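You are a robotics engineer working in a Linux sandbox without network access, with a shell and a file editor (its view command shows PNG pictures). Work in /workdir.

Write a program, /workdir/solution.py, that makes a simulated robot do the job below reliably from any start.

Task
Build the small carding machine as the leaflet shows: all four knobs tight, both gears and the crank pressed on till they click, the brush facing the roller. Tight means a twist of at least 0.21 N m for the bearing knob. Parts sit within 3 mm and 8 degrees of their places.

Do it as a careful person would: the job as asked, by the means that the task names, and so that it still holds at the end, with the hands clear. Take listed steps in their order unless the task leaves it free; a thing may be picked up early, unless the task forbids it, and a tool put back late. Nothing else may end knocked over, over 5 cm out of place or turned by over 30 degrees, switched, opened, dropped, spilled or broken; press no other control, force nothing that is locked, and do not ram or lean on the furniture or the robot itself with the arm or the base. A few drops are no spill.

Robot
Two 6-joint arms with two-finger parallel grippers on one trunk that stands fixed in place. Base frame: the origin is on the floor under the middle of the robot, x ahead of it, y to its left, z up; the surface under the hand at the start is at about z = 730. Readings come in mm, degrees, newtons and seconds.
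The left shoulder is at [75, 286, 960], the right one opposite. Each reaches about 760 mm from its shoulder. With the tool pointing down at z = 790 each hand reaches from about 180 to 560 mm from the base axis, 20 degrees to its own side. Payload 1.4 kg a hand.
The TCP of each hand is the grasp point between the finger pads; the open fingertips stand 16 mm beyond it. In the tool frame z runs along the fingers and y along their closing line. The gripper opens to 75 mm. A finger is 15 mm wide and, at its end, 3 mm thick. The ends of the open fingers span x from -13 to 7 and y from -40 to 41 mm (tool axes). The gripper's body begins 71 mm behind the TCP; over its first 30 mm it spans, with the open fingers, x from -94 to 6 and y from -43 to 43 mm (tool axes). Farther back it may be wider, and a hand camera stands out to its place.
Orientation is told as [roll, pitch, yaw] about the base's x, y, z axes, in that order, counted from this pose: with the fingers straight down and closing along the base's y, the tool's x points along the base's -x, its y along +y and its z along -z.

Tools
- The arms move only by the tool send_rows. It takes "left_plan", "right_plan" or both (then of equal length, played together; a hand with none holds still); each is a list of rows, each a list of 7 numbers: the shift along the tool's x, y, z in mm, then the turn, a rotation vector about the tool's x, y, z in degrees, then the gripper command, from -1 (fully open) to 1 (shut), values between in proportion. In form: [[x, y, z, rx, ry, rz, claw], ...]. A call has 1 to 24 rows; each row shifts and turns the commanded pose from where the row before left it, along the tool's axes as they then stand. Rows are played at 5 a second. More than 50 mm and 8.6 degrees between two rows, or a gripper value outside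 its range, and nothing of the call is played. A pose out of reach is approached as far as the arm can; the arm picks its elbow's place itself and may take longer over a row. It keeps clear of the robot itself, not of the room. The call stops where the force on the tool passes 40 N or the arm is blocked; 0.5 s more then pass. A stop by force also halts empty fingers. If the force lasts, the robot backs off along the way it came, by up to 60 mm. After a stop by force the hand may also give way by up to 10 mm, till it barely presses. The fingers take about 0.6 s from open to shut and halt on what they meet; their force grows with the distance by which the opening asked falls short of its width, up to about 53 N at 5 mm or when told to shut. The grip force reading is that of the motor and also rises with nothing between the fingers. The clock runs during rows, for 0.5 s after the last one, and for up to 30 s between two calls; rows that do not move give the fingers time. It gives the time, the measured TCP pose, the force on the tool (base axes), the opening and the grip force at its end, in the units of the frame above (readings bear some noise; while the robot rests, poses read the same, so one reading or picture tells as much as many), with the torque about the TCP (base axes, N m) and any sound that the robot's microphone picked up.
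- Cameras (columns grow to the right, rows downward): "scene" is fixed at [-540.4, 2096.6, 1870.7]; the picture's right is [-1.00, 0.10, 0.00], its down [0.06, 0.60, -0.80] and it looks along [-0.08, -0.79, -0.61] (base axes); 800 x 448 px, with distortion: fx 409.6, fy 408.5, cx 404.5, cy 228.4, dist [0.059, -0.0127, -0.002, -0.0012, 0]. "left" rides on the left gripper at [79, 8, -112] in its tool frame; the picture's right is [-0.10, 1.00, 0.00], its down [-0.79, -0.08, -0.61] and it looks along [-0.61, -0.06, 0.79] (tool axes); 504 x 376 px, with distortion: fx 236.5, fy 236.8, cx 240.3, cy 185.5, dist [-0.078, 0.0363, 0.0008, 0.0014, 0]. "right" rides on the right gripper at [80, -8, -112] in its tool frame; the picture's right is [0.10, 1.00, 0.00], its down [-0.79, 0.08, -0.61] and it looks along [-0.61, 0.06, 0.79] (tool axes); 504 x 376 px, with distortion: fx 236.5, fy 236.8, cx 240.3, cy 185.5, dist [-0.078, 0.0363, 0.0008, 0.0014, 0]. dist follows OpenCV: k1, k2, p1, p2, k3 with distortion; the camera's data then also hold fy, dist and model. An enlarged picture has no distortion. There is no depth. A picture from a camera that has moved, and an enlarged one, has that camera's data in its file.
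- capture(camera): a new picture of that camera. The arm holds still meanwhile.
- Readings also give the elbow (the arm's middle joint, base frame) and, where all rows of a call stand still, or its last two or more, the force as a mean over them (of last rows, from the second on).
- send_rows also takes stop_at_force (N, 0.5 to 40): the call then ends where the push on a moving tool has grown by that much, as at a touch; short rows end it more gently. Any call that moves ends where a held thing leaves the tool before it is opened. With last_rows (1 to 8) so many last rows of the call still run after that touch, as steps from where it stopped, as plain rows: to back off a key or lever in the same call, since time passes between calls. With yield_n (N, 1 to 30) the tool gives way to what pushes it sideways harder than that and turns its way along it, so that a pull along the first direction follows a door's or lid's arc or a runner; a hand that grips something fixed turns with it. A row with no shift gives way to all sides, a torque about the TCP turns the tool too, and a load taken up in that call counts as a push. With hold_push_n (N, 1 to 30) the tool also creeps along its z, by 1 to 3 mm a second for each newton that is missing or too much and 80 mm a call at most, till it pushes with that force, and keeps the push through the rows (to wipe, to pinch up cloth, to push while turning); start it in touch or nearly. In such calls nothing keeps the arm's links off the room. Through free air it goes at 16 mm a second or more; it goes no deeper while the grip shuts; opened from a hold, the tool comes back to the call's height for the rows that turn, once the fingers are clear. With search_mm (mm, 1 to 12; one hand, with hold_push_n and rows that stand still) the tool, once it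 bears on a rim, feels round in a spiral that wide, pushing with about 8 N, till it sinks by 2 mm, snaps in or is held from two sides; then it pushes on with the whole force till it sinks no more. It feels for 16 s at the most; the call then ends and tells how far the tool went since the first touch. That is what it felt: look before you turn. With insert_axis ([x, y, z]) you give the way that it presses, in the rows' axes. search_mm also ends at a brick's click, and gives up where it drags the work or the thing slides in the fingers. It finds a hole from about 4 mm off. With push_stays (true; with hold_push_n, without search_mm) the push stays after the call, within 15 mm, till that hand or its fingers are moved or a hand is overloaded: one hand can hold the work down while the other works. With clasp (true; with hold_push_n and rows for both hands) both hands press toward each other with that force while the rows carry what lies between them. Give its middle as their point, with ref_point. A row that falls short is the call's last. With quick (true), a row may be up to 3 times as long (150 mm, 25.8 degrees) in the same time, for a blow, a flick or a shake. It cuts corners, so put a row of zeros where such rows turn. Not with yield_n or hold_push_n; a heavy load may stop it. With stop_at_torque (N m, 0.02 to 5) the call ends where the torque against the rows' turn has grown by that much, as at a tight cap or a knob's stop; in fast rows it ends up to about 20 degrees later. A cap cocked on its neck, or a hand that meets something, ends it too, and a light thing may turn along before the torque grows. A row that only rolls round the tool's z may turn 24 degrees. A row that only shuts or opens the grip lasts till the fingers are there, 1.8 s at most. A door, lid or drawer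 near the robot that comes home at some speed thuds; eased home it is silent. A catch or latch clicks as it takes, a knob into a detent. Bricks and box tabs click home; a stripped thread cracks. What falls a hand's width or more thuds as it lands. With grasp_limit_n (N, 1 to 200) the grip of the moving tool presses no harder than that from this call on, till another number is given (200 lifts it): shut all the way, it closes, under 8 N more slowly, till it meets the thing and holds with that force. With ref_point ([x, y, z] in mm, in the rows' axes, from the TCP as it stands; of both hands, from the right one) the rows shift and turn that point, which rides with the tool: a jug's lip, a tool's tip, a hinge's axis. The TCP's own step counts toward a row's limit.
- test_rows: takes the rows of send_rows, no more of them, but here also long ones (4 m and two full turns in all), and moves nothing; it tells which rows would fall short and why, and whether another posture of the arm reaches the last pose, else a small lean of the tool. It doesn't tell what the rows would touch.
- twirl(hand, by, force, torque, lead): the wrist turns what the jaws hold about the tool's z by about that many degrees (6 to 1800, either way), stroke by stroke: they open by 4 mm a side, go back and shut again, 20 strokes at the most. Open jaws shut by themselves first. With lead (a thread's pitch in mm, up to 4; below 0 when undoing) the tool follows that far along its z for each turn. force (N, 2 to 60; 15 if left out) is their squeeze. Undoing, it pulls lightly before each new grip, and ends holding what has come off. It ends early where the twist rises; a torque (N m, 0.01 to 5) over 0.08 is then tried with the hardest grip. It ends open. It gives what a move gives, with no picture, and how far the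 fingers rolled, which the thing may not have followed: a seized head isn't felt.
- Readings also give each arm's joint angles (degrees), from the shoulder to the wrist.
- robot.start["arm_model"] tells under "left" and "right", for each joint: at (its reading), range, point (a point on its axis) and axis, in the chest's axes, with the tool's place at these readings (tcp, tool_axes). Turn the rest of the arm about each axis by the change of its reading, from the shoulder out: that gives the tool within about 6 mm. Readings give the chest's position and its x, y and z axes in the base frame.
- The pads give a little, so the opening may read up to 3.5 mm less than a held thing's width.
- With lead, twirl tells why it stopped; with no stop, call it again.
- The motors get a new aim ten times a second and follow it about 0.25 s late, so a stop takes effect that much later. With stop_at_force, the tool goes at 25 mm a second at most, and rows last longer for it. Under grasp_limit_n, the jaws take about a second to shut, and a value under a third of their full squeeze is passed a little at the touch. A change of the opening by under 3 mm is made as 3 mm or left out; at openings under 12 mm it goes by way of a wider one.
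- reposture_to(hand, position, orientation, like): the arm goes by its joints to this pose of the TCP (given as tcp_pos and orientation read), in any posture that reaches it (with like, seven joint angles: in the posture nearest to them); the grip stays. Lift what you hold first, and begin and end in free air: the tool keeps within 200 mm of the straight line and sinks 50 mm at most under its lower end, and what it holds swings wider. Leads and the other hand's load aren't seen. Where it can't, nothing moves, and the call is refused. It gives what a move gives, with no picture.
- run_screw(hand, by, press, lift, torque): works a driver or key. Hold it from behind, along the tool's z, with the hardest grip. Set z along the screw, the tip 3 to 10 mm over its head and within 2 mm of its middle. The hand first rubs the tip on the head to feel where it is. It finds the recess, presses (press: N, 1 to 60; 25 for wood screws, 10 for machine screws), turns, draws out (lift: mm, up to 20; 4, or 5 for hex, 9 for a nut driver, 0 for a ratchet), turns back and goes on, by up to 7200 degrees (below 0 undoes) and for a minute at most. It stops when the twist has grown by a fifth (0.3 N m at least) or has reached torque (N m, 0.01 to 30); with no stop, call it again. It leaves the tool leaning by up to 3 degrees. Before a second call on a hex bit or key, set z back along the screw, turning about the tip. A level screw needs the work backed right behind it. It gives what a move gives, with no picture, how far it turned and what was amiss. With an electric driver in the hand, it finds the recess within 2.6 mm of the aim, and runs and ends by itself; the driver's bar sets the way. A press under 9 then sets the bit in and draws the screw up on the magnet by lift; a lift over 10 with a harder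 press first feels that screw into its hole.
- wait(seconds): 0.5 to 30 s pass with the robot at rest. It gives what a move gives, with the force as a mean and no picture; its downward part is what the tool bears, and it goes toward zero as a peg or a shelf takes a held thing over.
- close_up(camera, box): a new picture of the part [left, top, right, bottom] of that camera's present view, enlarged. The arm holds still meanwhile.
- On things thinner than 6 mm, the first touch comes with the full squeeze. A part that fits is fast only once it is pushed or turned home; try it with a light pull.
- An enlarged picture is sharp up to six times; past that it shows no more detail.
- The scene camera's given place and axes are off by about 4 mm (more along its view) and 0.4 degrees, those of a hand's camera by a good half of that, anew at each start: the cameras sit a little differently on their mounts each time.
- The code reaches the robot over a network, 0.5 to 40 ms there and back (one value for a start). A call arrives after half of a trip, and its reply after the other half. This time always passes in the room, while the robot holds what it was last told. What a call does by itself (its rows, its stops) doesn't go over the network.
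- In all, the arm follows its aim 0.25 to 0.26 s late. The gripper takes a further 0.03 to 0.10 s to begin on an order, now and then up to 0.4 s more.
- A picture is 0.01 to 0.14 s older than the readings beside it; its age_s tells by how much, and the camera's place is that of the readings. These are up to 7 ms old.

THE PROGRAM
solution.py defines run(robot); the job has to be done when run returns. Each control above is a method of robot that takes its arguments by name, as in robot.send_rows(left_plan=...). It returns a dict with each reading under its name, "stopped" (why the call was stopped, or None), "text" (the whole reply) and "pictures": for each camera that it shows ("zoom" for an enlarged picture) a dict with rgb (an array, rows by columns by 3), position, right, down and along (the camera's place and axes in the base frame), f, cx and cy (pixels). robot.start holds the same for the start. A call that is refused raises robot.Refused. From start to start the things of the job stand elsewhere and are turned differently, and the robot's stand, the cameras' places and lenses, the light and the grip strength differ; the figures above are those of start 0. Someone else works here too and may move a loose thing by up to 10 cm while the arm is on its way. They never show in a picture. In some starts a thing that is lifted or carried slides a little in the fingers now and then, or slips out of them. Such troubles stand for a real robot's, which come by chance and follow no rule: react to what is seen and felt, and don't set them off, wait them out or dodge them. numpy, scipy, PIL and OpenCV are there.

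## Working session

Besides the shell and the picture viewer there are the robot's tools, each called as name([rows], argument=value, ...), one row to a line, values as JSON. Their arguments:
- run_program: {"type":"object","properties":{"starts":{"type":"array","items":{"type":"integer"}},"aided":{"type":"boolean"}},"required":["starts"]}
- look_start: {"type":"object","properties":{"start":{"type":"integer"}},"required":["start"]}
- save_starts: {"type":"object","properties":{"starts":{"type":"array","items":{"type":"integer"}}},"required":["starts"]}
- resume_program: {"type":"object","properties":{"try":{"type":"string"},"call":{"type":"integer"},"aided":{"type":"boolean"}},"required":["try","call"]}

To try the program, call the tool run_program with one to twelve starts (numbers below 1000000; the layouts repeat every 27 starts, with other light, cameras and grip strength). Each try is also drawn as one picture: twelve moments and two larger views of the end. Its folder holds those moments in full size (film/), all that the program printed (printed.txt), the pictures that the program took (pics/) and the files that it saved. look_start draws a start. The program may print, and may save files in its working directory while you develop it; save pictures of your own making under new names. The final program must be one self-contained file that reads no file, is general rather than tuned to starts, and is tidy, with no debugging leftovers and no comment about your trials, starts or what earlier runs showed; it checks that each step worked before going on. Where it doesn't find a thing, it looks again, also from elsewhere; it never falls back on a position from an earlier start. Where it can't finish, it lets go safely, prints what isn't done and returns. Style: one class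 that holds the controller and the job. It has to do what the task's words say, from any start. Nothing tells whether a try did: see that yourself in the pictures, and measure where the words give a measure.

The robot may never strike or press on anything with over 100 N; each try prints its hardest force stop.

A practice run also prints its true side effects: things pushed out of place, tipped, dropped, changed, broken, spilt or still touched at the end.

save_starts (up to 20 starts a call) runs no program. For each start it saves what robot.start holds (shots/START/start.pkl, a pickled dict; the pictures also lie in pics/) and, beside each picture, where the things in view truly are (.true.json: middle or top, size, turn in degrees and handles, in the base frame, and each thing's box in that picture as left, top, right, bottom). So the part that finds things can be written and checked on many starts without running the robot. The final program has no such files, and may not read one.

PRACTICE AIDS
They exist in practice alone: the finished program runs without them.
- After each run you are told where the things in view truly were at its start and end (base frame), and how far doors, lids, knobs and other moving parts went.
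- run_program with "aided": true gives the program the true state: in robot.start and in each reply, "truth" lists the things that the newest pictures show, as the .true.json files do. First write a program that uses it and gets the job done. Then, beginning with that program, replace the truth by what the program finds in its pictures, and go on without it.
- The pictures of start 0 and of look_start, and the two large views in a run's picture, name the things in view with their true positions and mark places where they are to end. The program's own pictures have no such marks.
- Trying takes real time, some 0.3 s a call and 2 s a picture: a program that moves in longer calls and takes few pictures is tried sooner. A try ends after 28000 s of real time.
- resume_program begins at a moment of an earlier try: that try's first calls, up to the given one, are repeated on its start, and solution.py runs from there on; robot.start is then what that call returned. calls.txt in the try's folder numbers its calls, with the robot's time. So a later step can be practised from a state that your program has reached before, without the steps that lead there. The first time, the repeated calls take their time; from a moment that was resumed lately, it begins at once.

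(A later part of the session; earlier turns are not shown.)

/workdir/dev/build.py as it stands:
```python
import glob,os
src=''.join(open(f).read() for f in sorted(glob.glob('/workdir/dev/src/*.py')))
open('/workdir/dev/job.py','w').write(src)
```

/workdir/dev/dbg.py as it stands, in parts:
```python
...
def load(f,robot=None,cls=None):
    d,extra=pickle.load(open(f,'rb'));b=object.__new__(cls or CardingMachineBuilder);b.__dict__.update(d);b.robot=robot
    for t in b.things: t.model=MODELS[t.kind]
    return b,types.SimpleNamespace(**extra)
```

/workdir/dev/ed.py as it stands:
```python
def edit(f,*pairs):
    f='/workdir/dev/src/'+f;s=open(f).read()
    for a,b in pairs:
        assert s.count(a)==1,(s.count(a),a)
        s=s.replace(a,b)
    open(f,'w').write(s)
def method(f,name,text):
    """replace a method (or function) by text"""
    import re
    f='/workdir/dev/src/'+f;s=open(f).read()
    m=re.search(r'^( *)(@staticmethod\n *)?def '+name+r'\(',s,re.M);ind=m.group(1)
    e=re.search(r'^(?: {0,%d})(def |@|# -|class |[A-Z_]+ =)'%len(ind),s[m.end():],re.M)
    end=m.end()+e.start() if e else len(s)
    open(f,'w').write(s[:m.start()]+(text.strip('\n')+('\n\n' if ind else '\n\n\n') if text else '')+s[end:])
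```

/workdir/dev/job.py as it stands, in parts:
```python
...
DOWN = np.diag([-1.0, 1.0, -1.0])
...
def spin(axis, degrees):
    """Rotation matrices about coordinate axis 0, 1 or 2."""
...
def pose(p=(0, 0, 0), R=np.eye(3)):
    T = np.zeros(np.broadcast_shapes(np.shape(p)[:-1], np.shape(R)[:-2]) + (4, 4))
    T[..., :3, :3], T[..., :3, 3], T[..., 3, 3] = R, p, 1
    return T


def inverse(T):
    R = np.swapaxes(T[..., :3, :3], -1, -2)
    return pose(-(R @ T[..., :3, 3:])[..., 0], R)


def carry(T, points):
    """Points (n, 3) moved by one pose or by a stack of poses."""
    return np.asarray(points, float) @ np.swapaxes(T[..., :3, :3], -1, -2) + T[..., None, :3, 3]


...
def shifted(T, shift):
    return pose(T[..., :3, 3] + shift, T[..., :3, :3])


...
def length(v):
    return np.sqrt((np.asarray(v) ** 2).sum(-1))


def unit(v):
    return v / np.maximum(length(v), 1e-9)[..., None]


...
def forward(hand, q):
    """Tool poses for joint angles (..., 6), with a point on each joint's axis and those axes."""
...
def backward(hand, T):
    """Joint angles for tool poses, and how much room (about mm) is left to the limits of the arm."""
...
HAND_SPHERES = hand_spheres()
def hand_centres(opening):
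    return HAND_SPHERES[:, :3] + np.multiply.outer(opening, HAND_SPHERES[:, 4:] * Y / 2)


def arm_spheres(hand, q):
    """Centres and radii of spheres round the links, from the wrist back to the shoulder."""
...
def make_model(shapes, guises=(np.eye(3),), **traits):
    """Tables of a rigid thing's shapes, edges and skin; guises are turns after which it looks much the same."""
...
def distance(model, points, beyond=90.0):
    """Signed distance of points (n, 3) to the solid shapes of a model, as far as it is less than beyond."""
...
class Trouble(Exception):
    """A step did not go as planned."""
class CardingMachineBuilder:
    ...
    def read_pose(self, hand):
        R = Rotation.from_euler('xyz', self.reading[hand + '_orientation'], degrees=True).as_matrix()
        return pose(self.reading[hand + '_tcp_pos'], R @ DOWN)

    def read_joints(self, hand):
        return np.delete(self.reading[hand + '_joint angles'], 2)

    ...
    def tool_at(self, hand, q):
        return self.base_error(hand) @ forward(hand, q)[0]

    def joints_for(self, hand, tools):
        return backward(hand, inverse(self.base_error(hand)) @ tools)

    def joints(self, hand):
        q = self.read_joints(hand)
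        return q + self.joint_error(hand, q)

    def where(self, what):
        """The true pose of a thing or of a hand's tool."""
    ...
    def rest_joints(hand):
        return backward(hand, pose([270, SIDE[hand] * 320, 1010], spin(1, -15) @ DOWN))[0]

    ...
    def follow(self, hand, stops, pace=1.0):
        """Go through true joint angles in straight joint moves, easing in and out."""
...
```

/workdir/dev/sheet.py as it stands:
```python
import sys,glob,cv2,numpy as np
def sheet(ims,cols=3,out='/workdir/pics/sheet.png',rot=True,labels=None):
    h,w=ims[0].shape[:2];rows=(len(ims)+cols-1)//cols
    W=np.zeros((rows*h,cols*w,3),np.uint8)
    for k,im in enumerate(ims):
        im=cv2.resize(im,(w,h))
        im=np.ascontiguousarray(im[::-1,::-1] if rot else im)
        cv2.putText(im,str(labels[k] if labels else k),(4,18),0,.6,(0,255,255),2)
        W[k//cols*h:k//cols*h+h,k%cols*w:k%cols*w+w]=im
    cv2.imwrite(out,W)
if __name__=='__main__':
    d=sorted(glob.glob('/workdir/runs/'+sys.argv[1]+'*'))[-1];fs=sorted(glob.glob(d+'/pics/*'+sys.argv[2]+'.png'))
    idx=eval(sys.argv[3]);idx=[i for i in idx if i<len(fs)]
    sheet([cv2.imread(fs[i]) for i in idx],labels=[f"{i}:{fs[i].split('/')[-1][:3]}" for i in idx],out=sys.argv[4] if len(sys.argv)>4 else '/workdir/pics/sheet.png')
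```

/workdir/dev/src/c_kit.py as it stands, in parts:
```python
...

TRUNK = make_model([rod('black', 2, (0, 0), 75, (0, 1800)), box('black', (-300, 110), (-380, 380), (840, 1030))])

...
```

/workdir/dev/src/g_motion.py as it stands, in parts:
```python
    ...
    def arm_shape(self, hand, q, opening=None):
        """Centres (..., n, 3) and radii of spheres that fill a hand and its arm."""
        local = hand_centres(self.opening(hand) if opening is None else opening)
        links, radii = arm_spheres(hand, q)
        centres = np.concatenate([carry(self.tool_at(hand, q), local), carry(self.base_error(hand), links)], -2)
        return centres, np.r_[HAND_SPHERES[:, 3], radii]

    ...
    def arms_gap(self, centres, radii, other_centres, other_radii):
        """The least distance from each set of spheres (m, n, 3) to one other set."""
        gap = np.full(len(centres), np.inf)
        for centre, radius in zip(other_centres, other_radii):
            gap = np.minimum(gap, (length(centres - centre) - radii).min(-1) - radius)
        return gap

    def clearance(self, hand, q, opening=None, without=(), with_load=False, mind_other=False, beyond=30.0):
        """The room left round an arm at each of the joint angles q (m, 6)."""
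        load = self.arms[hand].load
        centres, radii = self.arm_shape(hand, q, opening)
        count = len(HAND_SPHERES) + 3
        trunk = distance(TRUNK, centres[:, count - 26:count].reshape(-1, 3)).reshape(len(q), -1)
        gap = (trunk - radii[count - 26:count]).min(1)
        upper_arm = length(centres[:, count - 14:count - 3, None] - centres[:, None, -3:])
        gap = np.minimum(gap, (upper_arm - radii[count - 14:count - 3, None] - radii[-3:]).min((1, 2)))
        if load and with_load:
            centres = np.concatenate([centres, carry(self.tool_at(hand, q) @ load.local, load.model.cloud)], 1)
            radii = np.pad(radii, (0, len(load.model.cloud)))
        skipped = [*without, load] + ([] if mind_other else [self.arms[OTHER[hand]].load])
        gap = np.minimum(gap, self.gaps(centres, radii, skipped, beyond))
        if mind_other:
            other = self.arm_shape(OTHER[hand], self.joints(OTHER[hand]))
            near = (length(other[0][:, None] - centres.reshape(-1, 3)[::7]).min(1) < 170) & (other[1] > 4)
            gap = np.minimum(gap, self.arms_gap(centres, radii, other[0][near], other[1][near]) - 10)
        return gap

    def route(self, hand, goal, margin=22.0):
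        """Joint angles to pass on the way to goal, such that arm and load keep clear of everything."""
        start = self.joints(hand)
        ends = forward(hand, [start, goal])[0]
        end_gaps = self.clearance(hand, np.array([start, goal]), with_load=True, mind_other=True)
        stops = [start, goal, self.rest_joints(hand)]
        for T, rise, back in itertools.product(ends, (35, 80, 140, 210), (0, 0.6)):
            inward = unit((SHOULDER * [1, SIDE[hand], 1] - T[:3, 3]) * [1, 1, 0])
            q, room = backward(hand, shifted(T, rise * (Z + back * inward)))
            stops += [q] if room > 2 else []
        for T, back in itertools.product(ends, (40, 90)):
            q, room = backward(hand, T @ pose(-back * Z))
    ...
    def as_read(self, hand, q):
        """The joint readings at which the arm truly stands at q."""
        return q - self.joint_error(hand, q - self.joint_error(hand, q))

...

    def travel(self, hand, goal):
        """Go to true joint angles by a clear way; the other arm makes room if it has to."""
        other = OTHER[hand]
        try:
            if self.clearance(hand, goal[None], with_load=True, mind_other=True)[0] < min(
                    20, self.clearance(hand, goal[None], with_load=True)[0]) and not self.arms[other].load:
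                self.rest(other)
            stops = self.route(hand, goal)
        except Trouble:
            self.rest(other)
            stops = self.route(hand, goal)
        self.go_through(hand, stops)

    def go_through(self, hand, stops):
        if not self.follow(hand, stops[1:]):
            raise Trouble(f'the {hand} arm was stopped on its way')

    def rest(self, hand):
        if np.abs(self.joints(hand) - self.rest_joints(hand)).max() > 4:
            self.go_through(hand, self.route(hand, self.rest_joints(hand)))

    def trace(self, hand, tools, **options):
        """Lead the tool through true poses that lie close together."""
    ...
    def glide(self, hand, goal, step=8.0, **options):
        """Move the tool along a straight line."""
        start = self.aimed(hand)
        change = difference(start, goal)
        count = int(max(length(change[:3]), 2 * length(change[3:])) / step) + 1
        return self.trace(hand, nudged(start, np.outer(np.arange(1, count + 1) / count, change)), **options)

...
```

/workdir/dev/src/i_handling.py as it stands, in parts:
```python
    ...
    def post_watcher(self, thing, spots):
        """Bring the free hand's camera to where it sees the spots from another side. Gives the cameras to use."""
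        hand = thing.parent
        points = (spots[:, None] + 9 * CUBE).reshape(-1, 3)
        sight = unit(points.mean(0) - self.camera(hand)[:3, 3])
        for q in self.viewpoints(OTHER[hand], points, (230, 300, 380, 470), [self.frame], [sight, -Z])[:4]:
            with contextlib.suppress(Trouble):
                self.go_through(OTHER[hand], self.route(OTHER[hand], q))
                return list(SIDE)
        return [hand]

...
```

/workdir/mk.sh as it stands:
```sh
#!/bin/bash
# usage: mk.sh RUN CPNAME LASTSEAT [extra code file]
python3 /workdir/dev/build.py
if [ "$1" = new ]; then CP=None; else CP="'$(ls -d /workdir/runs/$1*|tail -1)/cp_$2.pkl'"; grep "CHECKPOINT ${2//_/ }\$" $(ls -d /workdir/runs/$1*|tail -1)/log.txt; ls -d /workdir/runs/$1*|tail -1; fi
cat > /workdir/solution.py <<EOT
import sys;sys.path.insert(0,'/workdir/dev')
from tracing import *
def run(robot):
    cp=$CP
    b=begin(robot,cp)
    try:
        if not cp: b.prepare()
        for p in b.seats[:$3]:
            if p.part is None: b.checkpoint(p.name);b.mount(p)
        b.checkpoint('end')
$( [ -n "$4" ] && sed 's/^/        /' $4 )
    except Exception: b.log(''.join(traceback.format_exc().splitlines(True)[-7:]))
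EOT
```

```bash
cd /workdir; cut -c1-590 runs/023*/log.txt | head -120
```

```text
  20    25 CHECKPOINT feed chute
  20    25 > mount feed chute
  20    25  > inspect chute
  22    27   look#9 l cam [0.6 0.0 -1.2] | frame 0.00/0  | chute 0.94/244 [-0.1 -0.3 -0.2 -0.5 0.3 0.0]
  24    30   look#10 l cam [0.4 0.3 0.4] | frame 0.97/3  | chute 0.91/290 [-0.0 -0.0 0.5 -0.1 -0.2 0.0]
  24    30   find chute True 0.93 [464.2 94.5 749.2] up [0.0 -0.0 1.0]
  24    30  plan chute 3.5 left at[-0.0 -27.0 21.7] z[0.0 0.5 -0.9]
  24    30  > grasp chute
  25    34   fingers left 62 -> 62.0
  26    36   STOP left None None left hand out of reach, approached as far as the arm can: row 9 (row 9: the arm would meet the robot's body; short by 5.0 mm and 3.0 degrees) left joints allow a turn about the tool's z of: [140.0, -70.0] q [41.7 6.1 150.3 1.6 107.8 34.1] [40.2 13.7 136.3 17.6 108.1 46.4]
  26    36   TROUBLE the left arm was stopped on its way
  26    36     ~~~~~~~~~~~^^^^^^^^^^^^^^^^^^^^^^^^^^^^^^^^^^^^^^^^^^^^^^^^^^^^^^^^^^^^^^^^^^^^^^^^^^^
  File "/workdir/dev/job.py", line 1346, in travel
    self.go_through(hand, stops)
    ~~~~~~~~~~~~~~~^^^^^^^^^^^^^
  File "/workdir/dev/job.py", line 1350, in go_through
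    raise Trouble(f'the {hand} arm was stopped on its way')
job.Trouble: the left arm was stopped on its way
```

```bash
cd /workdir; cat > solution.py <<'EOF'
import sys;sys.path.insert(0,'/workdir/dev')
from dbg import *
def rows(A,Ts):
    st=inverse(np.concatenate([[A],Ts[:-1]]))@Ts
    return np.c_[st[:,:3,3],Rotation.from_matrix(st[:,:3,:3]).as_rotvec(degrees=True),-np.ones(len(st))].tolist()
def run(robot):
    b=CardingMachineBuilder(robot);rng=np.random.default_rng(1);out=[]
    b.follow('right',[b.rest_joints('right')])
    b.follow('left',[backward('left',pose([420,150,930],spin(1,-15)@DOWN))[0]])
    h='left';A=b.arms[h].aim
    while len(out)<260:
        R=spin(2,rng.uniform(-100,100))@spin(1,-rng.uniform(0,75))@spin(2,rng.uniform(-120,120))@DOWN
        T=pose([400,rng.uniform(-150,480),rng.choice([750,770,850,rng.uniform(750,1050)])],R)
        Ts=shifted(T,-np.outer(np.arange(23)*10,X));q,room=backward(h,Ts)
        if room[:10].min()<10: continue
        Ts=Ts[:np.argmax(np.r_[room,0]<3)]
        try: r=robot.test_rows(left_plan=rows(A,Ts))['text']
        except robot.Refused as e: r='REF '+str(e)
        out.append((Ts,r))
    pickle.dump(out,open('body.pkl','wb'))
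    b.follow('left',[b.rest_joints('left')])
    out=[]
    for RR in [spin(2,50)@spin(1,-50)@DOWN,spin(2,60)@spin(1,-80)@spin(2,70)@DOWN]:
      b.follow('right',[backward('right',pose([360,-10,940],RR))[0]]);A=b.arms[h].aim;n=len(out)
      while len(out)<n+60:
        R=spin(2,rng.uniform(-100,20))@spin(1,-rng.uniform(0,100))@spin(2,rng.uniform(-120,120))@DOWN
        T=pose(b.read_pose('right')[:3,3]+rng.normal(size=3)*20,R)
        Ts=T@pose(np.outer(np.arange(-22,1)*6,Z));q,room=backward(h,Ts)
        if room.min()<10: continue
        try: r=robot.test_rows(left_plan=rows(A,Ts))['text']
        except robot.Refused as e: r='REF '+str(e)
        out.append((Ts,r,b.read_joints('right')))
    pickle.dump(out,open('hands.pkl','wb'))
EOF
```

```text
(no output)
```

run_program(starts=[18])

```text
start 18: the program ran to its end; ended at 12 s after 385 calls; force stops 0; side effects: none; picture: runs/024_start18/film.png
truly, at the start (base frame, mm): feed chute middle [527.0, 253.0, 749.0], turned 17.0 degrees; bearing block middle [595.0, 478.0, 747.0], turned 0.0 degrees; bearing cap middle [595.0, -238.0, 746.0], turned 0.0 degrees; brass washer middle [460.0, 30.0, 749.0], turned -90.0 degrees; brass washer middle [460.0, -20.0, 749.0], turned -90.0 degrees; bearing block middle [547.0, 535.0, 747.0], turned 179.0 degrees; bearing cap middle [551.0, -333.0, 744.0], turned 12.0 degrees; brass washer middle [460.0, -70.0, 749.0], turned -90.0 degrees; brass washer middle [460.0, -120.0, 749.0], turned -90.0 degrees; large carding roller middle [667.0, 377.0, 798.0], turned -90.0 degrees; small carding roller middle [674.0, -143.0, 768.0], turned -90.0 degrees; packer brush middle [486.0, 77.0, 758.0], turned -31.0 degrees; batt pick middle [535.0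, 125.0, 793.0], turned -90.0 degrees; bearing knob middle [562.0, 45.0, 752.0], turned 61.0 degrees; bearing knob middle [448.0, 372.0, 755.0], turned -30.0 degrees; bearing knob middle [413.0, 218.0, 746.0], turned 19.0 degrees
truly, at the end (base frame, mm): feed chute middle [527.0, 253.0, 749.0], turned 17.0 degrees; bearing block middle [595.0, 478.0, 747.0], turned 0.0 degrees; bearing cap middle [595.0, -238.0, 746.0], turned 0.0 degrees; brass washer middle [460.0, 30.0, 749.0], turned -90.0 degrees; bearing block middle [547.0, 535.0, 747.0], turned 179.0 degrees; bearing cap middle [551.0, -333.0, 744.0], turned 12.0 degrees; brass washer middle [460.0, -70.0, 749.0], turned -90.0 degrees; brass washer middle [460.0, -120.0, 749.0], turned -90.0 degrees; large carding roller middle [667.0, 377.0, 798.0], turned -90.0 degrees; small carding roller middle [674.0, -143.0, 768.0], turned -90.0 degrees; packer brush middle [486.0, 77.0, 758.0], turned -31.0 degrees; batt pick middle [535.0, 125.0, 793.0], turned -90.0 degrees; bearing knob middle [562.0, 45.0, 752.0], turned 61.0 degrees; bearing knob middle [448.0, 372.0, 755.0], turned -30.0 degrees; bearing knob middle [413.0, 218.0, 746.0], turned 19.0 degrees; bearing knob middle [417.0, -229.0, 746.0], turned 119.0 degrees
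```

```bash
cd /workdir; python3 - <<'EOF'
import pickle
for f in ('body','hands'):
    o=pickle.load(open(f'runs/024_start18/{f}.pkl','rb'))
    for x in o[:7]: print(len(x[0]),x[1][:420].replace('\n',' | '))
EOF
```

```text
19 left hand would fall short: row 18, 19 (row 18: the arm would meet the robot's body; short by 10.0 mm and 0.0 degrees; no clear posture reaches the last pose from here; it does with the tool turned by [-6.0, 29.0, -4.0] degrees about the base axes)
23 left hand would fall short: row 15, 16, 17, 18, 19, 20, 21, 22, 23 (row 15: the arm would meet the robot's body; short by 11.0 mm and 0.0 degrees; no clear posture reaches the last pose from here; it does with the tool turned by [23.0, 14.0, -14.0] degrees about the base axes)
23 left hand would fall short: row 20, 21, 22, 23 (row 20: the arm would meet the robot's body; short by 4.0 mm and 0.0 degrees; no clear posture reaches the last pose from here)
12 left hand would fall short: row 10, 11, 12 (row 10: the arm would meet the robot's body; short by 10.0 mm and 0.0 degrees; no clear posture reaches the last pose from here; it does with the tool turned by [-10.0, 10.0, -4.0] degrees about the base axes)
23 left hand would fall short: row 21, 22, 23 (row 21: the arm would meet the robot's body; short by 6.0 mm and 0.0 degrees; no clear posture reaches the last pose from here)
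23 every row is in reach
23 left hand would fall short: row 22, 23 (row 22: the arm would meet the robot's body; short by 4.0 mm and 0.0 degrees; no clear posture reaches the last pose from here)
23 every row is in reach
23 every row is in reach
23 every row is in reach
23 left hand would fall short: row 3, 4, 5, 6, 7, 8, 9, 10, 11, 12, 13, 14, 15, 16, 17, 18, 19, 20, 21, 22, 23 (row 3: the arm would meet the other arm; short by 8.0 mm and 0.0 degrees; no clear posture reaches the last pose from here; it does with the tool turned by [9.0, 11.0, -5.0] degrees about the base axes)
23 every row is in reach
23 every row is in reach
23 every row is in reach
```

```bash
cd /workdir/dev; cat > body.py <<'EOF'
from dbg import *
import re
from scipy.optimize import least_squares
import matplotlib;matplotlib.use('Agg');import matplotlib.pyplot as plt
EOF
python3 -c "import matplotlib" 2>&1 | tail -1
cat > body.py <<'EOF'
from dbg import *
import re
o=pickle.load(open('/workdir/runs/024_start18/body.pkl','rb'))
def sph(h,T,op=75):
    q=backward(h,T)[0];l,r=arm_spheres(h,q)
    return np.concatenate([carry(T,hand_centres(op)),l],-2),np.r_[HAND_SPHERES[:,3],r]
B=[];F=[]
for Ts,r in o:
    m=re.search(r"row (\d+): the arm would meet the robot's body; short by ([\d.]+)",r)
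    if m and int(m[1])>1: B.append(shifted(Ts[int(m[1])-1],min(float(m[2]),10)*X))
    elif 'every' in r: F.append(Ts[-1])
    else: print(r[:150])
B=np.array(B);F=np.array(F);print(len(B),len(F))
c,r=sph('left',B);cf,_=sph('left',F)
n=len(HAND_SPHERES)+3
im=np.full((800,1500,3),255,np.uint8)
for k in range(len(B)):
    j=(c[k,:n,0]-r[:n]).argmin();p=c[k,j]-r[j]*X;col=(0,0,255) if j>=75 and j<77 else (255,0,0) if j<77 else (0,150,0)
    cv2.circle(im,(int(p[1]+200),int(1400-p[2])),3,col,-1);cv2.putText(im,'%d'%p[0],(int(p[1]+203),int(1400-p[2])),0,.35,col,1)
    cv2.circle(im,(int(p[0]*2+850),int(1400-p[2])),3,col,-1)
for k in range(len(F)):
    j=(cf[k,:n,0]-r[:n]).argmin();p=cf[k,j]-r[j]*X
    cv2.putText(im,'%d'%p[0],(int(p[1]+203),int(1400-p[2])),0,.3,(150,150,150),1)
for z in range(700,1400,100): cv2.putText(im,str(z),(0,1400-z),0,.4,(0,0,0),1)
for y in range(-100,600,100): cv2.putText(im,str(y),(y+200,790),0,.4,(0,0,0),1)
for x in range(0,300,50): cv2.putText(im,str(x),(2*x+850,790),0,.4,(0,0,0),1)
cv2.imwrite('/workdir/pics/sheet.png',im[100:])
o=pickle.load(open('/workdir/runs/024_start18/hands.pkl','rb'))
hit=[];ok=[]
for Ts,t,qr in o:
    m=re.search(r"row (\d+): the arm would meet the other arm; short by ([\d.]+)",t)
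    c2,r2=sph('right',forward('right',qr)[0])
    T=Ts[int(m[1])-1]@pose(-min(float(m[2]),6)*Z) if m else Ts[-1]
    c1,r1=sph('left',T);d=cdist(c1,c2)-r1[:,None]-r2;big=(r1[:,None]>15)&(r2>15);i,j=np.unravel_index(np.where(big,d,999).argmin(),d.shape)
    if m and int(m[1])>1: hit.append((round(d.min()),round(d[big].min()),int(i),int(j)))
    elif 'every' in t: ok.append((round(d.min()),round(d[big].min())))
print('hit',sorted(hit));print('ok',sorted(ok)[:40],sorted(ok,key=lambda a:a[1])[:20])
EOF
python3 body.py | tail -12
```

```text
ModuleNotFoundError: No module named 'matplotlib'
210 50
hit [(-41, -26, 66, 54), (-34, -21, 55, 55), (-29, 19, 60, 77), (-25, -25, 70, 54), (-23, -9, 60, 59), (-21, -16, 59, 70), (-21, -11, 59, 65), (-21, -9, 63, 62), (-20, 10, 62, 56), (-19, -17, 57, 56), (-18, -18, 61, 56), (-18, 13, 77, 77), (-16, -9, 63, 59), (-16, 6, 77, 56), (-11, 11, 55, 56), (-10, 15, 57, 77), (-9, 18, 54, 77), (-6, -4, 77, 78), (-4, 8, 56, 77), (-4, 9, 56, 77), (-2, 10, 77, 78), (4, 20, 56, 77)]
ok [(-32, -30), (-32, -19), (-26, -26), (-25, -25), (-25, -20), (-25, -12), (-24, -24), (-24, -13), (-23, -7), (-23, 9), (-22, -22), (-22, -17), (-21, 19), (-20, -16), (-19, -19), (-19, -16), (-19, -16), (-19, -14), (-19, -8), (-19, -2), (-19, 0), (-19, 29), (-18, -8), (-18, 24), (-17, 0), (-17, 1), (-17, 22), (-17, 24), (-17, 28), (-16, 37), (-16, 49), (-15, -5), (-15, 0), (-15, 2), (-15, 2), (-15, 19), (-15, 30), (-14, -14), (-14, -3), (-14, 22)] [(-32, -30), (-26, -26), (-25, -25), (-24, -24), (-22, -22), (-25, -20), (-32, -19), (-19, -19), (-22, -17), (-19, -16), (-19, -16), (-20, -16), (-19, -14), (-14, -14), (-13, -13), (-24, -13), (-25, -12), (-10, -9), (-18, -8), (-19, -8)]
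```

View /workdir/pics/sheet.png

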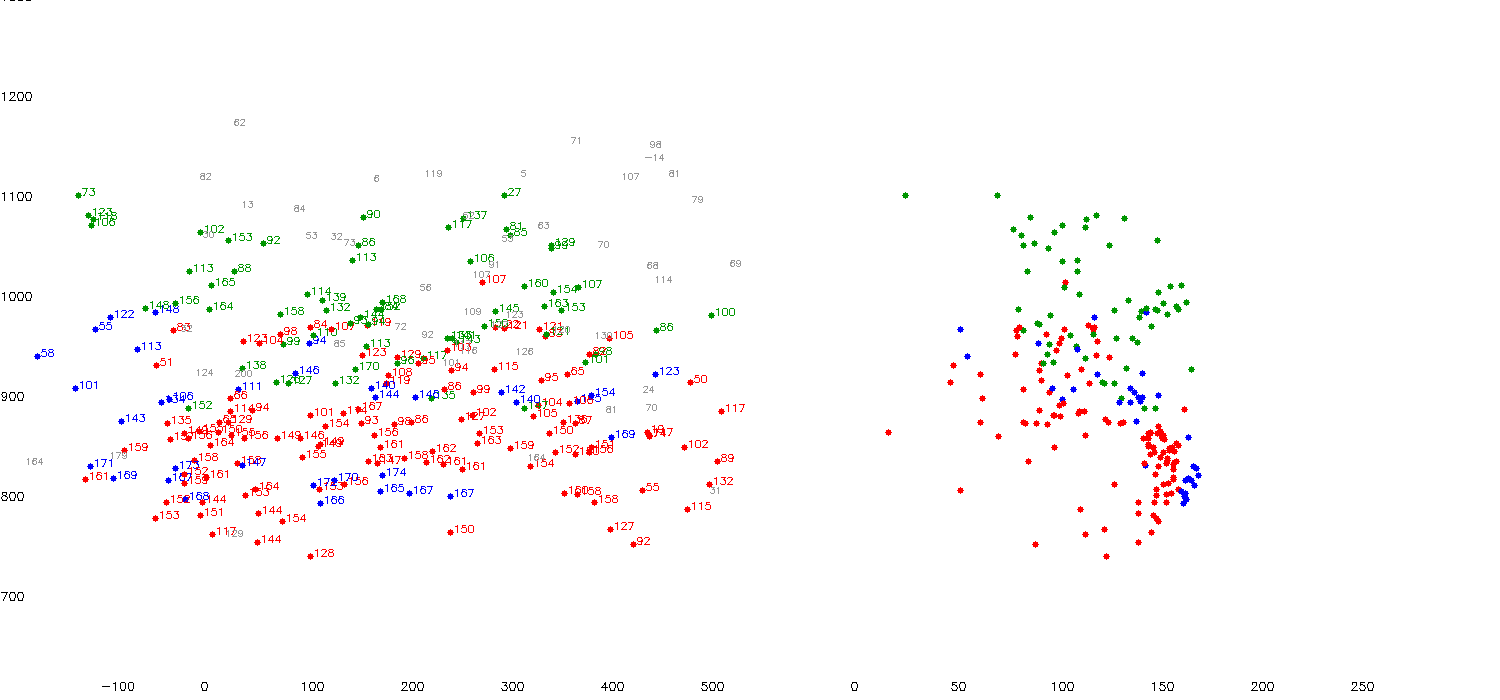

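```bash
cd /workdir/dev; cat >> body.py <<'EOF'
from scipy.optimize import least_squares
def sd(p,lo,hi):
    g=np.maximum(np.array(lo)-p,p-np.array(hi));return length(np.maximum(g,0))+np.minimum(g.max(-1),0)
def gaps(c,w):
    p=c[:,:n+1].copy();p[...,1]=np.abs(p[...,1])
    a=sd(p,[-300,-999,w[2]],[w[0],w[1],w[3]])
    g=np.stack([np.hypot(p[...,0]-60,p[...,1]-300)-w[4],p[...,2]-w[5]],-1);g=np.maximum(g,[-99,-99]);g[...,1]=np.maximum(g[...,1],830-p[...,2])
    b_=length(np.maximum(g,0))+np.minimum(g.max(-1),0)
    d=sd(p,[-300,-999,830],[w[6],w[7],w[8]])
    return np.stack([(x-r[:n+1]).min(1) for x in (a,b_,d)])
w=np.array([165,400,790,860,60,1000,70,150,1000.])
s=least_squares(lambda w:np.r_[gaps(c,w).min(0),np.minimum(gaps(cf,w).min(0),0)],w,loss='soft_l1',f_scale=4)
g=gaps(c,s.x);print(s.x,np.bincount(g.argmin(0)));print(np.percentile(g.min(0),[0,5,25,50,75,95,100]),np.sort(gaps(cf,s.x).min(0))[:8])
q=backward('left',B)[0]
for k in np.argsort(-g.min(0))[:10]: print(g[:,k],q[k],B[k,:3,3])
EOF
python3 body.py | tail -12
```

```text
[ 165.11  431.55  801.75  854.07   48.57 1005.94   -3.09  150.   1000.  ] [198  12]
[-18.6  -12.04  -3.85   0.44   2.95   7.19  14.75] [-4.67 -0.76 -0.47  3.6   3.82  4.31  6.63  6.94]
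[ 39.09  14.75 139.76] [ 13.23  -2.2  141.02  60.09 132.91  47.56] [195.   360.15 882.4 ]
[ 52.76  13.21 182.33] [ -1.75  -4.91 140.41  44.48  90.15   2.39] [228.   303.73 850.  ]
[ 12.72  23.35 176.34] [-31.79 -30.73 166.92  11.44  87.98  89.68] [278.   376.48 850.  ]
[ 9.24 53.31 58.18] [ 82.9   35.5  108.18  -5.7  143.8  -41.83] [ 265.   -119.72  880.75]
[  8.99  85.48 177.45] [ 32.32   9.44 152.19  12.66  92.53 -92.68] [276.   223.99 770.  ]
[  8.27 212.24 176.47] [ 59.67  32.86 113.73  31.82  91.16 -50.1 ] [257.   36.8 770. ]
[ 59.72   7.32 172.61] [-11.46 -15.74 151.64  26.23  68.64   5.23] [259.   274.72 850.  ]
[  7.28  55.59 140.56] [ 56.4   23.71 143.53  16.09 120.79 -21.07] [245.   199.97 770.  ]
[  7.27 141.08 149.93] [ 56.91  24.52 137.66  -3.45  89.11 -46.89] [260.    47.22 750.  ]
[  7.26 110.14 168.05] [ 43.09  33.97 149.68 -51.8   42.19 -54.65] [250.   -13.47 770.  ]
```

```bash
cd /workdir/dev; python3 - <<'EOF'
from ed import *
edit('c_kit.py',("TRUNK = make_model([rod('black', 2, (0, 0), 75, (0, 1800)), box('black', (-300, 110), (-380, 380), (840, 1030))])",
"""TRUNK = make_model([rod('black', 2, (0, 0), 75, (0, 1800)), box('black', (-300, 173), (-440, 440), (794, 862)),
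                    rod('black', 2, (60, 300), 64, (862, 1020)), rod('black', 2, (60, -300), 64, (862, 1020))])"""))
method('g_motion.py','clearance','''
    def own_gap(self, hand, q, opening):
        """The room between a hand and the robot itself, both as it truly stands and as the robot reads it."""
        both = np.array([q, self.as_read(hand, q)])
        links, radii = arm_spheres(hand, both)
        bulk = HAND_SPHERES[:, 3] > 9
        centres = np.concatenate([carry(forward(hand, both)[0], hand_centres(opening)[..., bulk, :]), links[..., :1, :]], -2)
        sizes = np.r_[HAND_SPHERES[bulk, 3], radii[0]]
        trunk = distance(TRUNK, centres.reshape(-1, 3)).reshape(centres.shape[:-1]) - sizes
        upper_arm = length(centres[0, :, -21:-1, None] - links[0, :, None, -3:]) - sizes[-21:-1, None] - radii[-3:]
        return np.minimum(trunk.min((0, 2)), upper_arm.min((1, 2)))

    def clearance(self, hand, q, opening=None, without=(), with_load=False, mind_other=False, beyond=30.0):
        """The room left round an arm at each of the joint angles q (m, 6)."""
        load, opening = self.arms[hand].load, self.opening(hand) if opening is None else opening
        centres, radii = self.arm_shape(hand, q, opening)
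        gap = self.own_gap(hand, q, opening)
        if load and with_load:
            cloud = carry(self.tool_at(hand, q) @ load.local, load.model.cloud)
            gap = np.minimum(gap, distance(TRUNK, cloud.reshape(-1, 3)).reshape(len(q), -1).min(1))
            centres, radii = np.concatenate([centres, cloud], 1), np.pad(radii, (0, cloud.shape[1]))
        skipped = [*without, load] + ([] if mind_other else [self.arms[OTHER[hand]].load])
        gap = np.minimum(gap, self.gaps(centres, radii, skipped, beyond))
        if mind_other:
            other = self.arm_shape(OTHER[hand], self.joints(OTHER[hand]))
            near = (length(other[0][:, None] - centres.reshape(-1, 3)[::7]).min(1) < 170) & (other[1] > 4)
            gap = np.minimum(gap, self.arms_gap(centres, radii, other[0][near], other[1][near]) - 10)
        return gap
''')
EOF
cd ..; ./mk.sh 022 feed_chute 11
```

```text
  20    25 CHECKPOINT feed chute
/workdir/runs/022_start22
```

resume_program(try="022_start22", call=20)

```text
start 22: the program ran to its end; ended at 46 s after 16 calls; force stops 0; side effects: sampler tray is still touched; picture: runs/025_start22/film.png
truly, at the start (base frame, mm): feed chute middle [314.0, 145.0, 749.0], turned -2.0 degrees; bearing block middle [395.0, 378.0, 747.0], turned 0.0 degrees; bearing cap middle [395.0, -338.0, 746.0], turned 0.0 degrees; brass washer middle [260.0, -70.0, 749.0], turned -90.0 degrees; brass washer middle [260.0, -120.0, 749.0], turned -90.0 degrees; bearing block middle [374.0, 474.0, 744.0], turned 171.0 degrees; bearing cap middle [395.0, -386.0, 746.0], turned 0.0 degrees; brass washer middle [260.0, -170.0, 749.0], turned -90.0 degrees; brass washer middle [260.0, -220.0, 749.0], turned -90.0 degrees; large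 carding roller middle [467.0, 277.0, 798.0], turned -90.0 degrees; small carding roller middle [474.0, -243.0, 768.0], turned -90.0 degrees; packer brush middle [335.0, -93.0, 777.0], turned -90.0 degrees; batt pick middle [335.0, 25.0, 793.0], turned -90.0 degrees; bearing knob middle [264.0, 246.0, 755.0], turned -121.0 degrees; bearing knob middle [353.0, -23.0, 755.0], turned 92.0 degrees; bearing knob middle [210.0, -129.0, 746.0], turned 163.0 degrees
truly, at the end (base frame, mm): feed chute middle [313.0, 146.0, 759.0], turned -2.0 degrees; bearing block middle [395.0, 378.0, 747.0], turned 0.0 degrees; bearing cap middle [395.0, -338.0, 746.0], turned 0.0 degrees; brass washer middle [260.0, -70.0, 749.0], turned -90.0 degrees; brass washer middle [260.0, -120.0, 749.0], turned -90.0 degrees; bearing block middle [374.0, 474.0, 744.0], turned 171.0 degrees; bearing cap middle [395.0, -386.0, 746.0], turned 0.0 degrees; brass washer middle [260.0, -170.0, 749.0], turned -90.0 degrees; brass washer middle [260.0, -220.0, 749.0], turned -90.0 degrees; large carding roller middle [467.0, 277.0, 798.0], turned -90.0 degrees; small carding roller middle [474.0, -243.0, 768.0], turned -90.0 degrees; packer brush middle [335.0, -93.0, 777.0], turned -90.0 degrees; batt pick middle [335.0, 25.0, 793.0], turned -90.0 degrees; bearing knob middle [264.0, 246.0, 755.0], turned -121.0 degrees; bearing knob middle [353.0, -23.0, 755.0], turned 92.0 degrees; bearing knob middle [210.0, -129.0, 746.0], turned 163.0 degrees
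```

```bash
cd /workdir; cut -c1-200 runs/025*/log.txt | head -150
```

```text
  20    25 CHECKPOINT feed chute
  20    25 > mount feed chute
  20    25  > inspect chute
  22    27   look#9 l cam [0.6 -0.0 -1.0] | frame 0.00/0  | chute 0.96/242 [-0.1 -0.2 -0.2 -0.5 0.3 -0.0]
  24    30   look#10 l cam [-0.7 -0.3 -0.2] | frame 1.00/3  | chute 0.91/292 [0.0 -0.0 0.5 -0.0 -0.3 0.0]
  24    30   find chute True 0.93 [464.1 94.5 749.2] up [0.0 -0.0 1.0]
  24    30  plan chute 4.7 left at[24.0 -25.0 27.0] z[0.0 -0.0 -1.0]
  24    30  > grasp chute
  25    34   fingers left 14 -> 13.9
  27    38   settle left 1 miss [1.1 -0.2 1.6]
  28    38   look#11 l cam [-1.2 0.2 -1.3] | frame 0.87/76  | chute 0.98/228 [0.2 0.1 -0.4 -0.3 -0.1 -0.0]
  30    40   settle left 2 miss [0.6 -0.7 0.3]
  31    40   look#12 l cam [-0.3 -0.1 -0.3] | frame 0.89/62  | chute 0.89/316 [-0.0 -0.2 -0.2 -0.5 -0.0 -0.1]
  32    41   settle left 1 miss [0.1 0.4 -0.0]
  33    42   fingers left 0 -> 2.9
  35    43  look#13 l cam [0.1 -0.1 -0.4] | frame 0.91/77  | chute 0.97/270 [0.0 -0.1 -0.6 0.5 0.3 -0.0]
  35    43  plan chute 1.4 left at[23.8 -25.1 26.7] z[0.0 -0.0 -1.0]
  35    43  > engage chute feed chute
  36    46   TROUBLE no clear way for the left arm
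  36    46     self.travel(hand, self.joints_for(hand, tool(place.entry + HOVER))[0])
    ~~~~~~~~~~~^^^^^^^^^^^^^^^^^^^^^^^^^^^^^^^^^^^^^^^^^^^^^^^^^^^^^^^^^^^
  File "/workdir/dev/job.py", line 1354, in travel
    stops = self.route(hand, goal)
  File "/workdir/dev/job.py", line 1302, in route
    raise Trouble(f'no clear way for the {hand} arm')
job.Trouble: no clear way for the left arm
```

```bash
cd /workdir/dev; python3 - <<'EOF'
from ed import *
edit('g_motion.py',('''    def route(self, hand, goal, margin=22.0):
        """Joint angles to pass on the way to goal, such that arm and load keep clear of everything."""
        start = self.joints(hand)
''','''    def lead_out(self, hand, q):
        """The nearest joint angles, a straight move up or back from q, that leave arm and load good room."""
        T, steps = self.tool_at(hand, q), np.arange(0, 90, 8.0)
        ways = unit(np.array([Z, -T[:3, 2], Z - T[:3, 2], -X, Z - X]))
        lines, room = self.joints_for(hand, shifted(T, steps[:, None] * ways[:, None]))
        gap = self.clearance(hand, lines.reshape(-1, 6), with_load=True, mind_other=True, beyond=20).reshape(room.shape)
        passable = np.minimum.accumulate(np.where((room > 2) | (steps == 0), gap, -np.inf), 1) > gap[0, 0] - 0.7
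        return lines.reshape(-1, 6)[np.where(passable, np.minimum(gap, 18) - 0.06 * steps, -np.inf).argmax()]

    def route(self, hand, start, goal, margin=22.0):
        """Joint angles to pass on the way to goal, such that arm and load keep clear of everything."""
'''))
method('g_motion.py','go_through','''
    def go_to(self, hand, goal):
        """Go to true joint angles by a clear way, with a straight run where start or end is tight."""
        start = self.joints(hand)
        stops = self.route(hand, self.lead_out(hand, start), self.lead_out(hand, goal))
        arrived = np.abs(stops[0] - start).max() < 0.3 or self.glide(hand, self.tool_at(hand, stops[0]), 14)
        arrived = arrived and self.follow(hand, stops[1:])
        arrived = arrived and (np.abs(stops[-1] - goal).max() < 0.3 or self.glide(hand, self.tool_at(hand, goal), 10))
        if not arrived:
            raise Trouble(f'the {hand} arm was stopped on its way')
''')
method('g_motion.py','rest','''
    def rest(self, hand):
        if np.abs(self.joints(hand) - self.rest_joints(hand)).max() > 4:
            self.go_to(hand, self.rest_joints(hand))
''')
method('g_motion.py','travel','''
    def travel(self, hand, goal):
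        """Like go_to, but the other arm makes room if it has to."""
        alone, together = (self.clearance(hand, goal[None], with_load=True, mind_other=minded)[0] for minded in (False, True))
        if together < min(alone, 25) and not self.arms[OTHER[hand]].load:
            self.rest(OTHER[hand])
        try:
            self.go_to(hand, goal)
        except Trouble:
            if self.reading['stopped'] or self.arms[OTHER[hand]].load:
                raise
            self.rest(OTHER[hand])
            self.go_to(hand, goal)
''')
edit('i_handling.py',("self.go_through(OTHER[hand], self.route(OTHER[hand], q))","self.go_to(OTHER[hand], q)"))
EOF
cd ..; ./mk.sh 022 feed_chute 11
```

```text
  20    25 CHECKPOINT feed chute
/workdir/runs/022_start22
```

resume_program(try="022_start22", call=20)

```text
start 22: the program ran to its end; ended at 241 s after 204 calls; force stops 0; side effects: none; picture: runs/026_start22/film.png
truly, at the start (base frame, mm): feed chute middle [314.0, 145.0, 749.0], turned -2.0 degrees; bearing block middle [395.0, 378.0, 747.0], turned 0.0 degrees; bearing cap middle [395.0, -338.0, 746.0], turned 0.0 degrees; brass washer middle [260.0, -70.0, 749.0], turned -90.0 degrees; brass washer middle [260.0, -120.0, 749.0], turned -90.0 degrees; bearing block middle [374.0, 474.0, 744.0], turned 171.0 degrees; bearing cap middle [395.0, -386.0, 746.0], turned 0.0 degrees; brass washer middle [260.0, -170.0, 749.0], turned -90.0 degrees; brass washer middle [260.0, -220.0, 749.0], turned -90.0 degrees; large carding roller middle [467.0, 277.0, 798.0], turned -90.0 degrees; small carding roller middle [474.0, -243.0, 768.0], turned -90.0 degrees; packer brush middle [335.0, -93.0, 777.0], turned -90.0 degrees; batt pick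 middle [335.0, 25.0, 793.0], turned -90.0 degrees; bearing knob middle [264.0, 246.0, 755.0], turned -121.0 degrees; bearing knob middle [353.0, -23.0, 755.0], turned 92.0 degrees; bearing knob middle [210.0, -129.0, 746.0], turned 163.0 degrees
truly, at the end (base frame, mm): feed chute middle [485.0, 127.0, 797.0], turned 90.0 degrees; bearing block middle [445.0, 5.0, 813.0], turned -90.0 degrees; bearing cap middle [395.0, -338.0, 746.0], turned 0.0 degrees; brass washer middle [260.0, -70.0, 749.0], turned -90.0 degrees; brass washer middle [260.0, -120.0, 749.0], turned -90.0 degrees; bearing block middle [526.0, 5.0, 813.0], turned 90.0 degrees; bearing cap middle [395.0, -386.0, 746.0], turned 0.0 degrees; brass washer middle [260.0, -170.0, 749.0], turned -90.0 degrees; large carding roller middle [473.0, -35.0, 821.0], turned -91.0 degrees; small carding roller middle [472.0, -242.0, 768.0], turned -90.0 degrees; packer brush middle [335.0, -94.0, 777.0], turned -90.0 degrees; batt pick middle [335.0, 25.0, 793.0], turned -90.0 degrees; bearing knob middle [264.0, 246.0, 755.0], turned -121.0 degrees; bearing knob middle [210.0, -129.0, 746.0], turned 163.0 degrees; bearing knob middle [214.0, 175.0, 746.0], turned -102.0 degrees; large yellow gear middle [325.0, 273.0, 798.0], turned -90.0 degrees
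```

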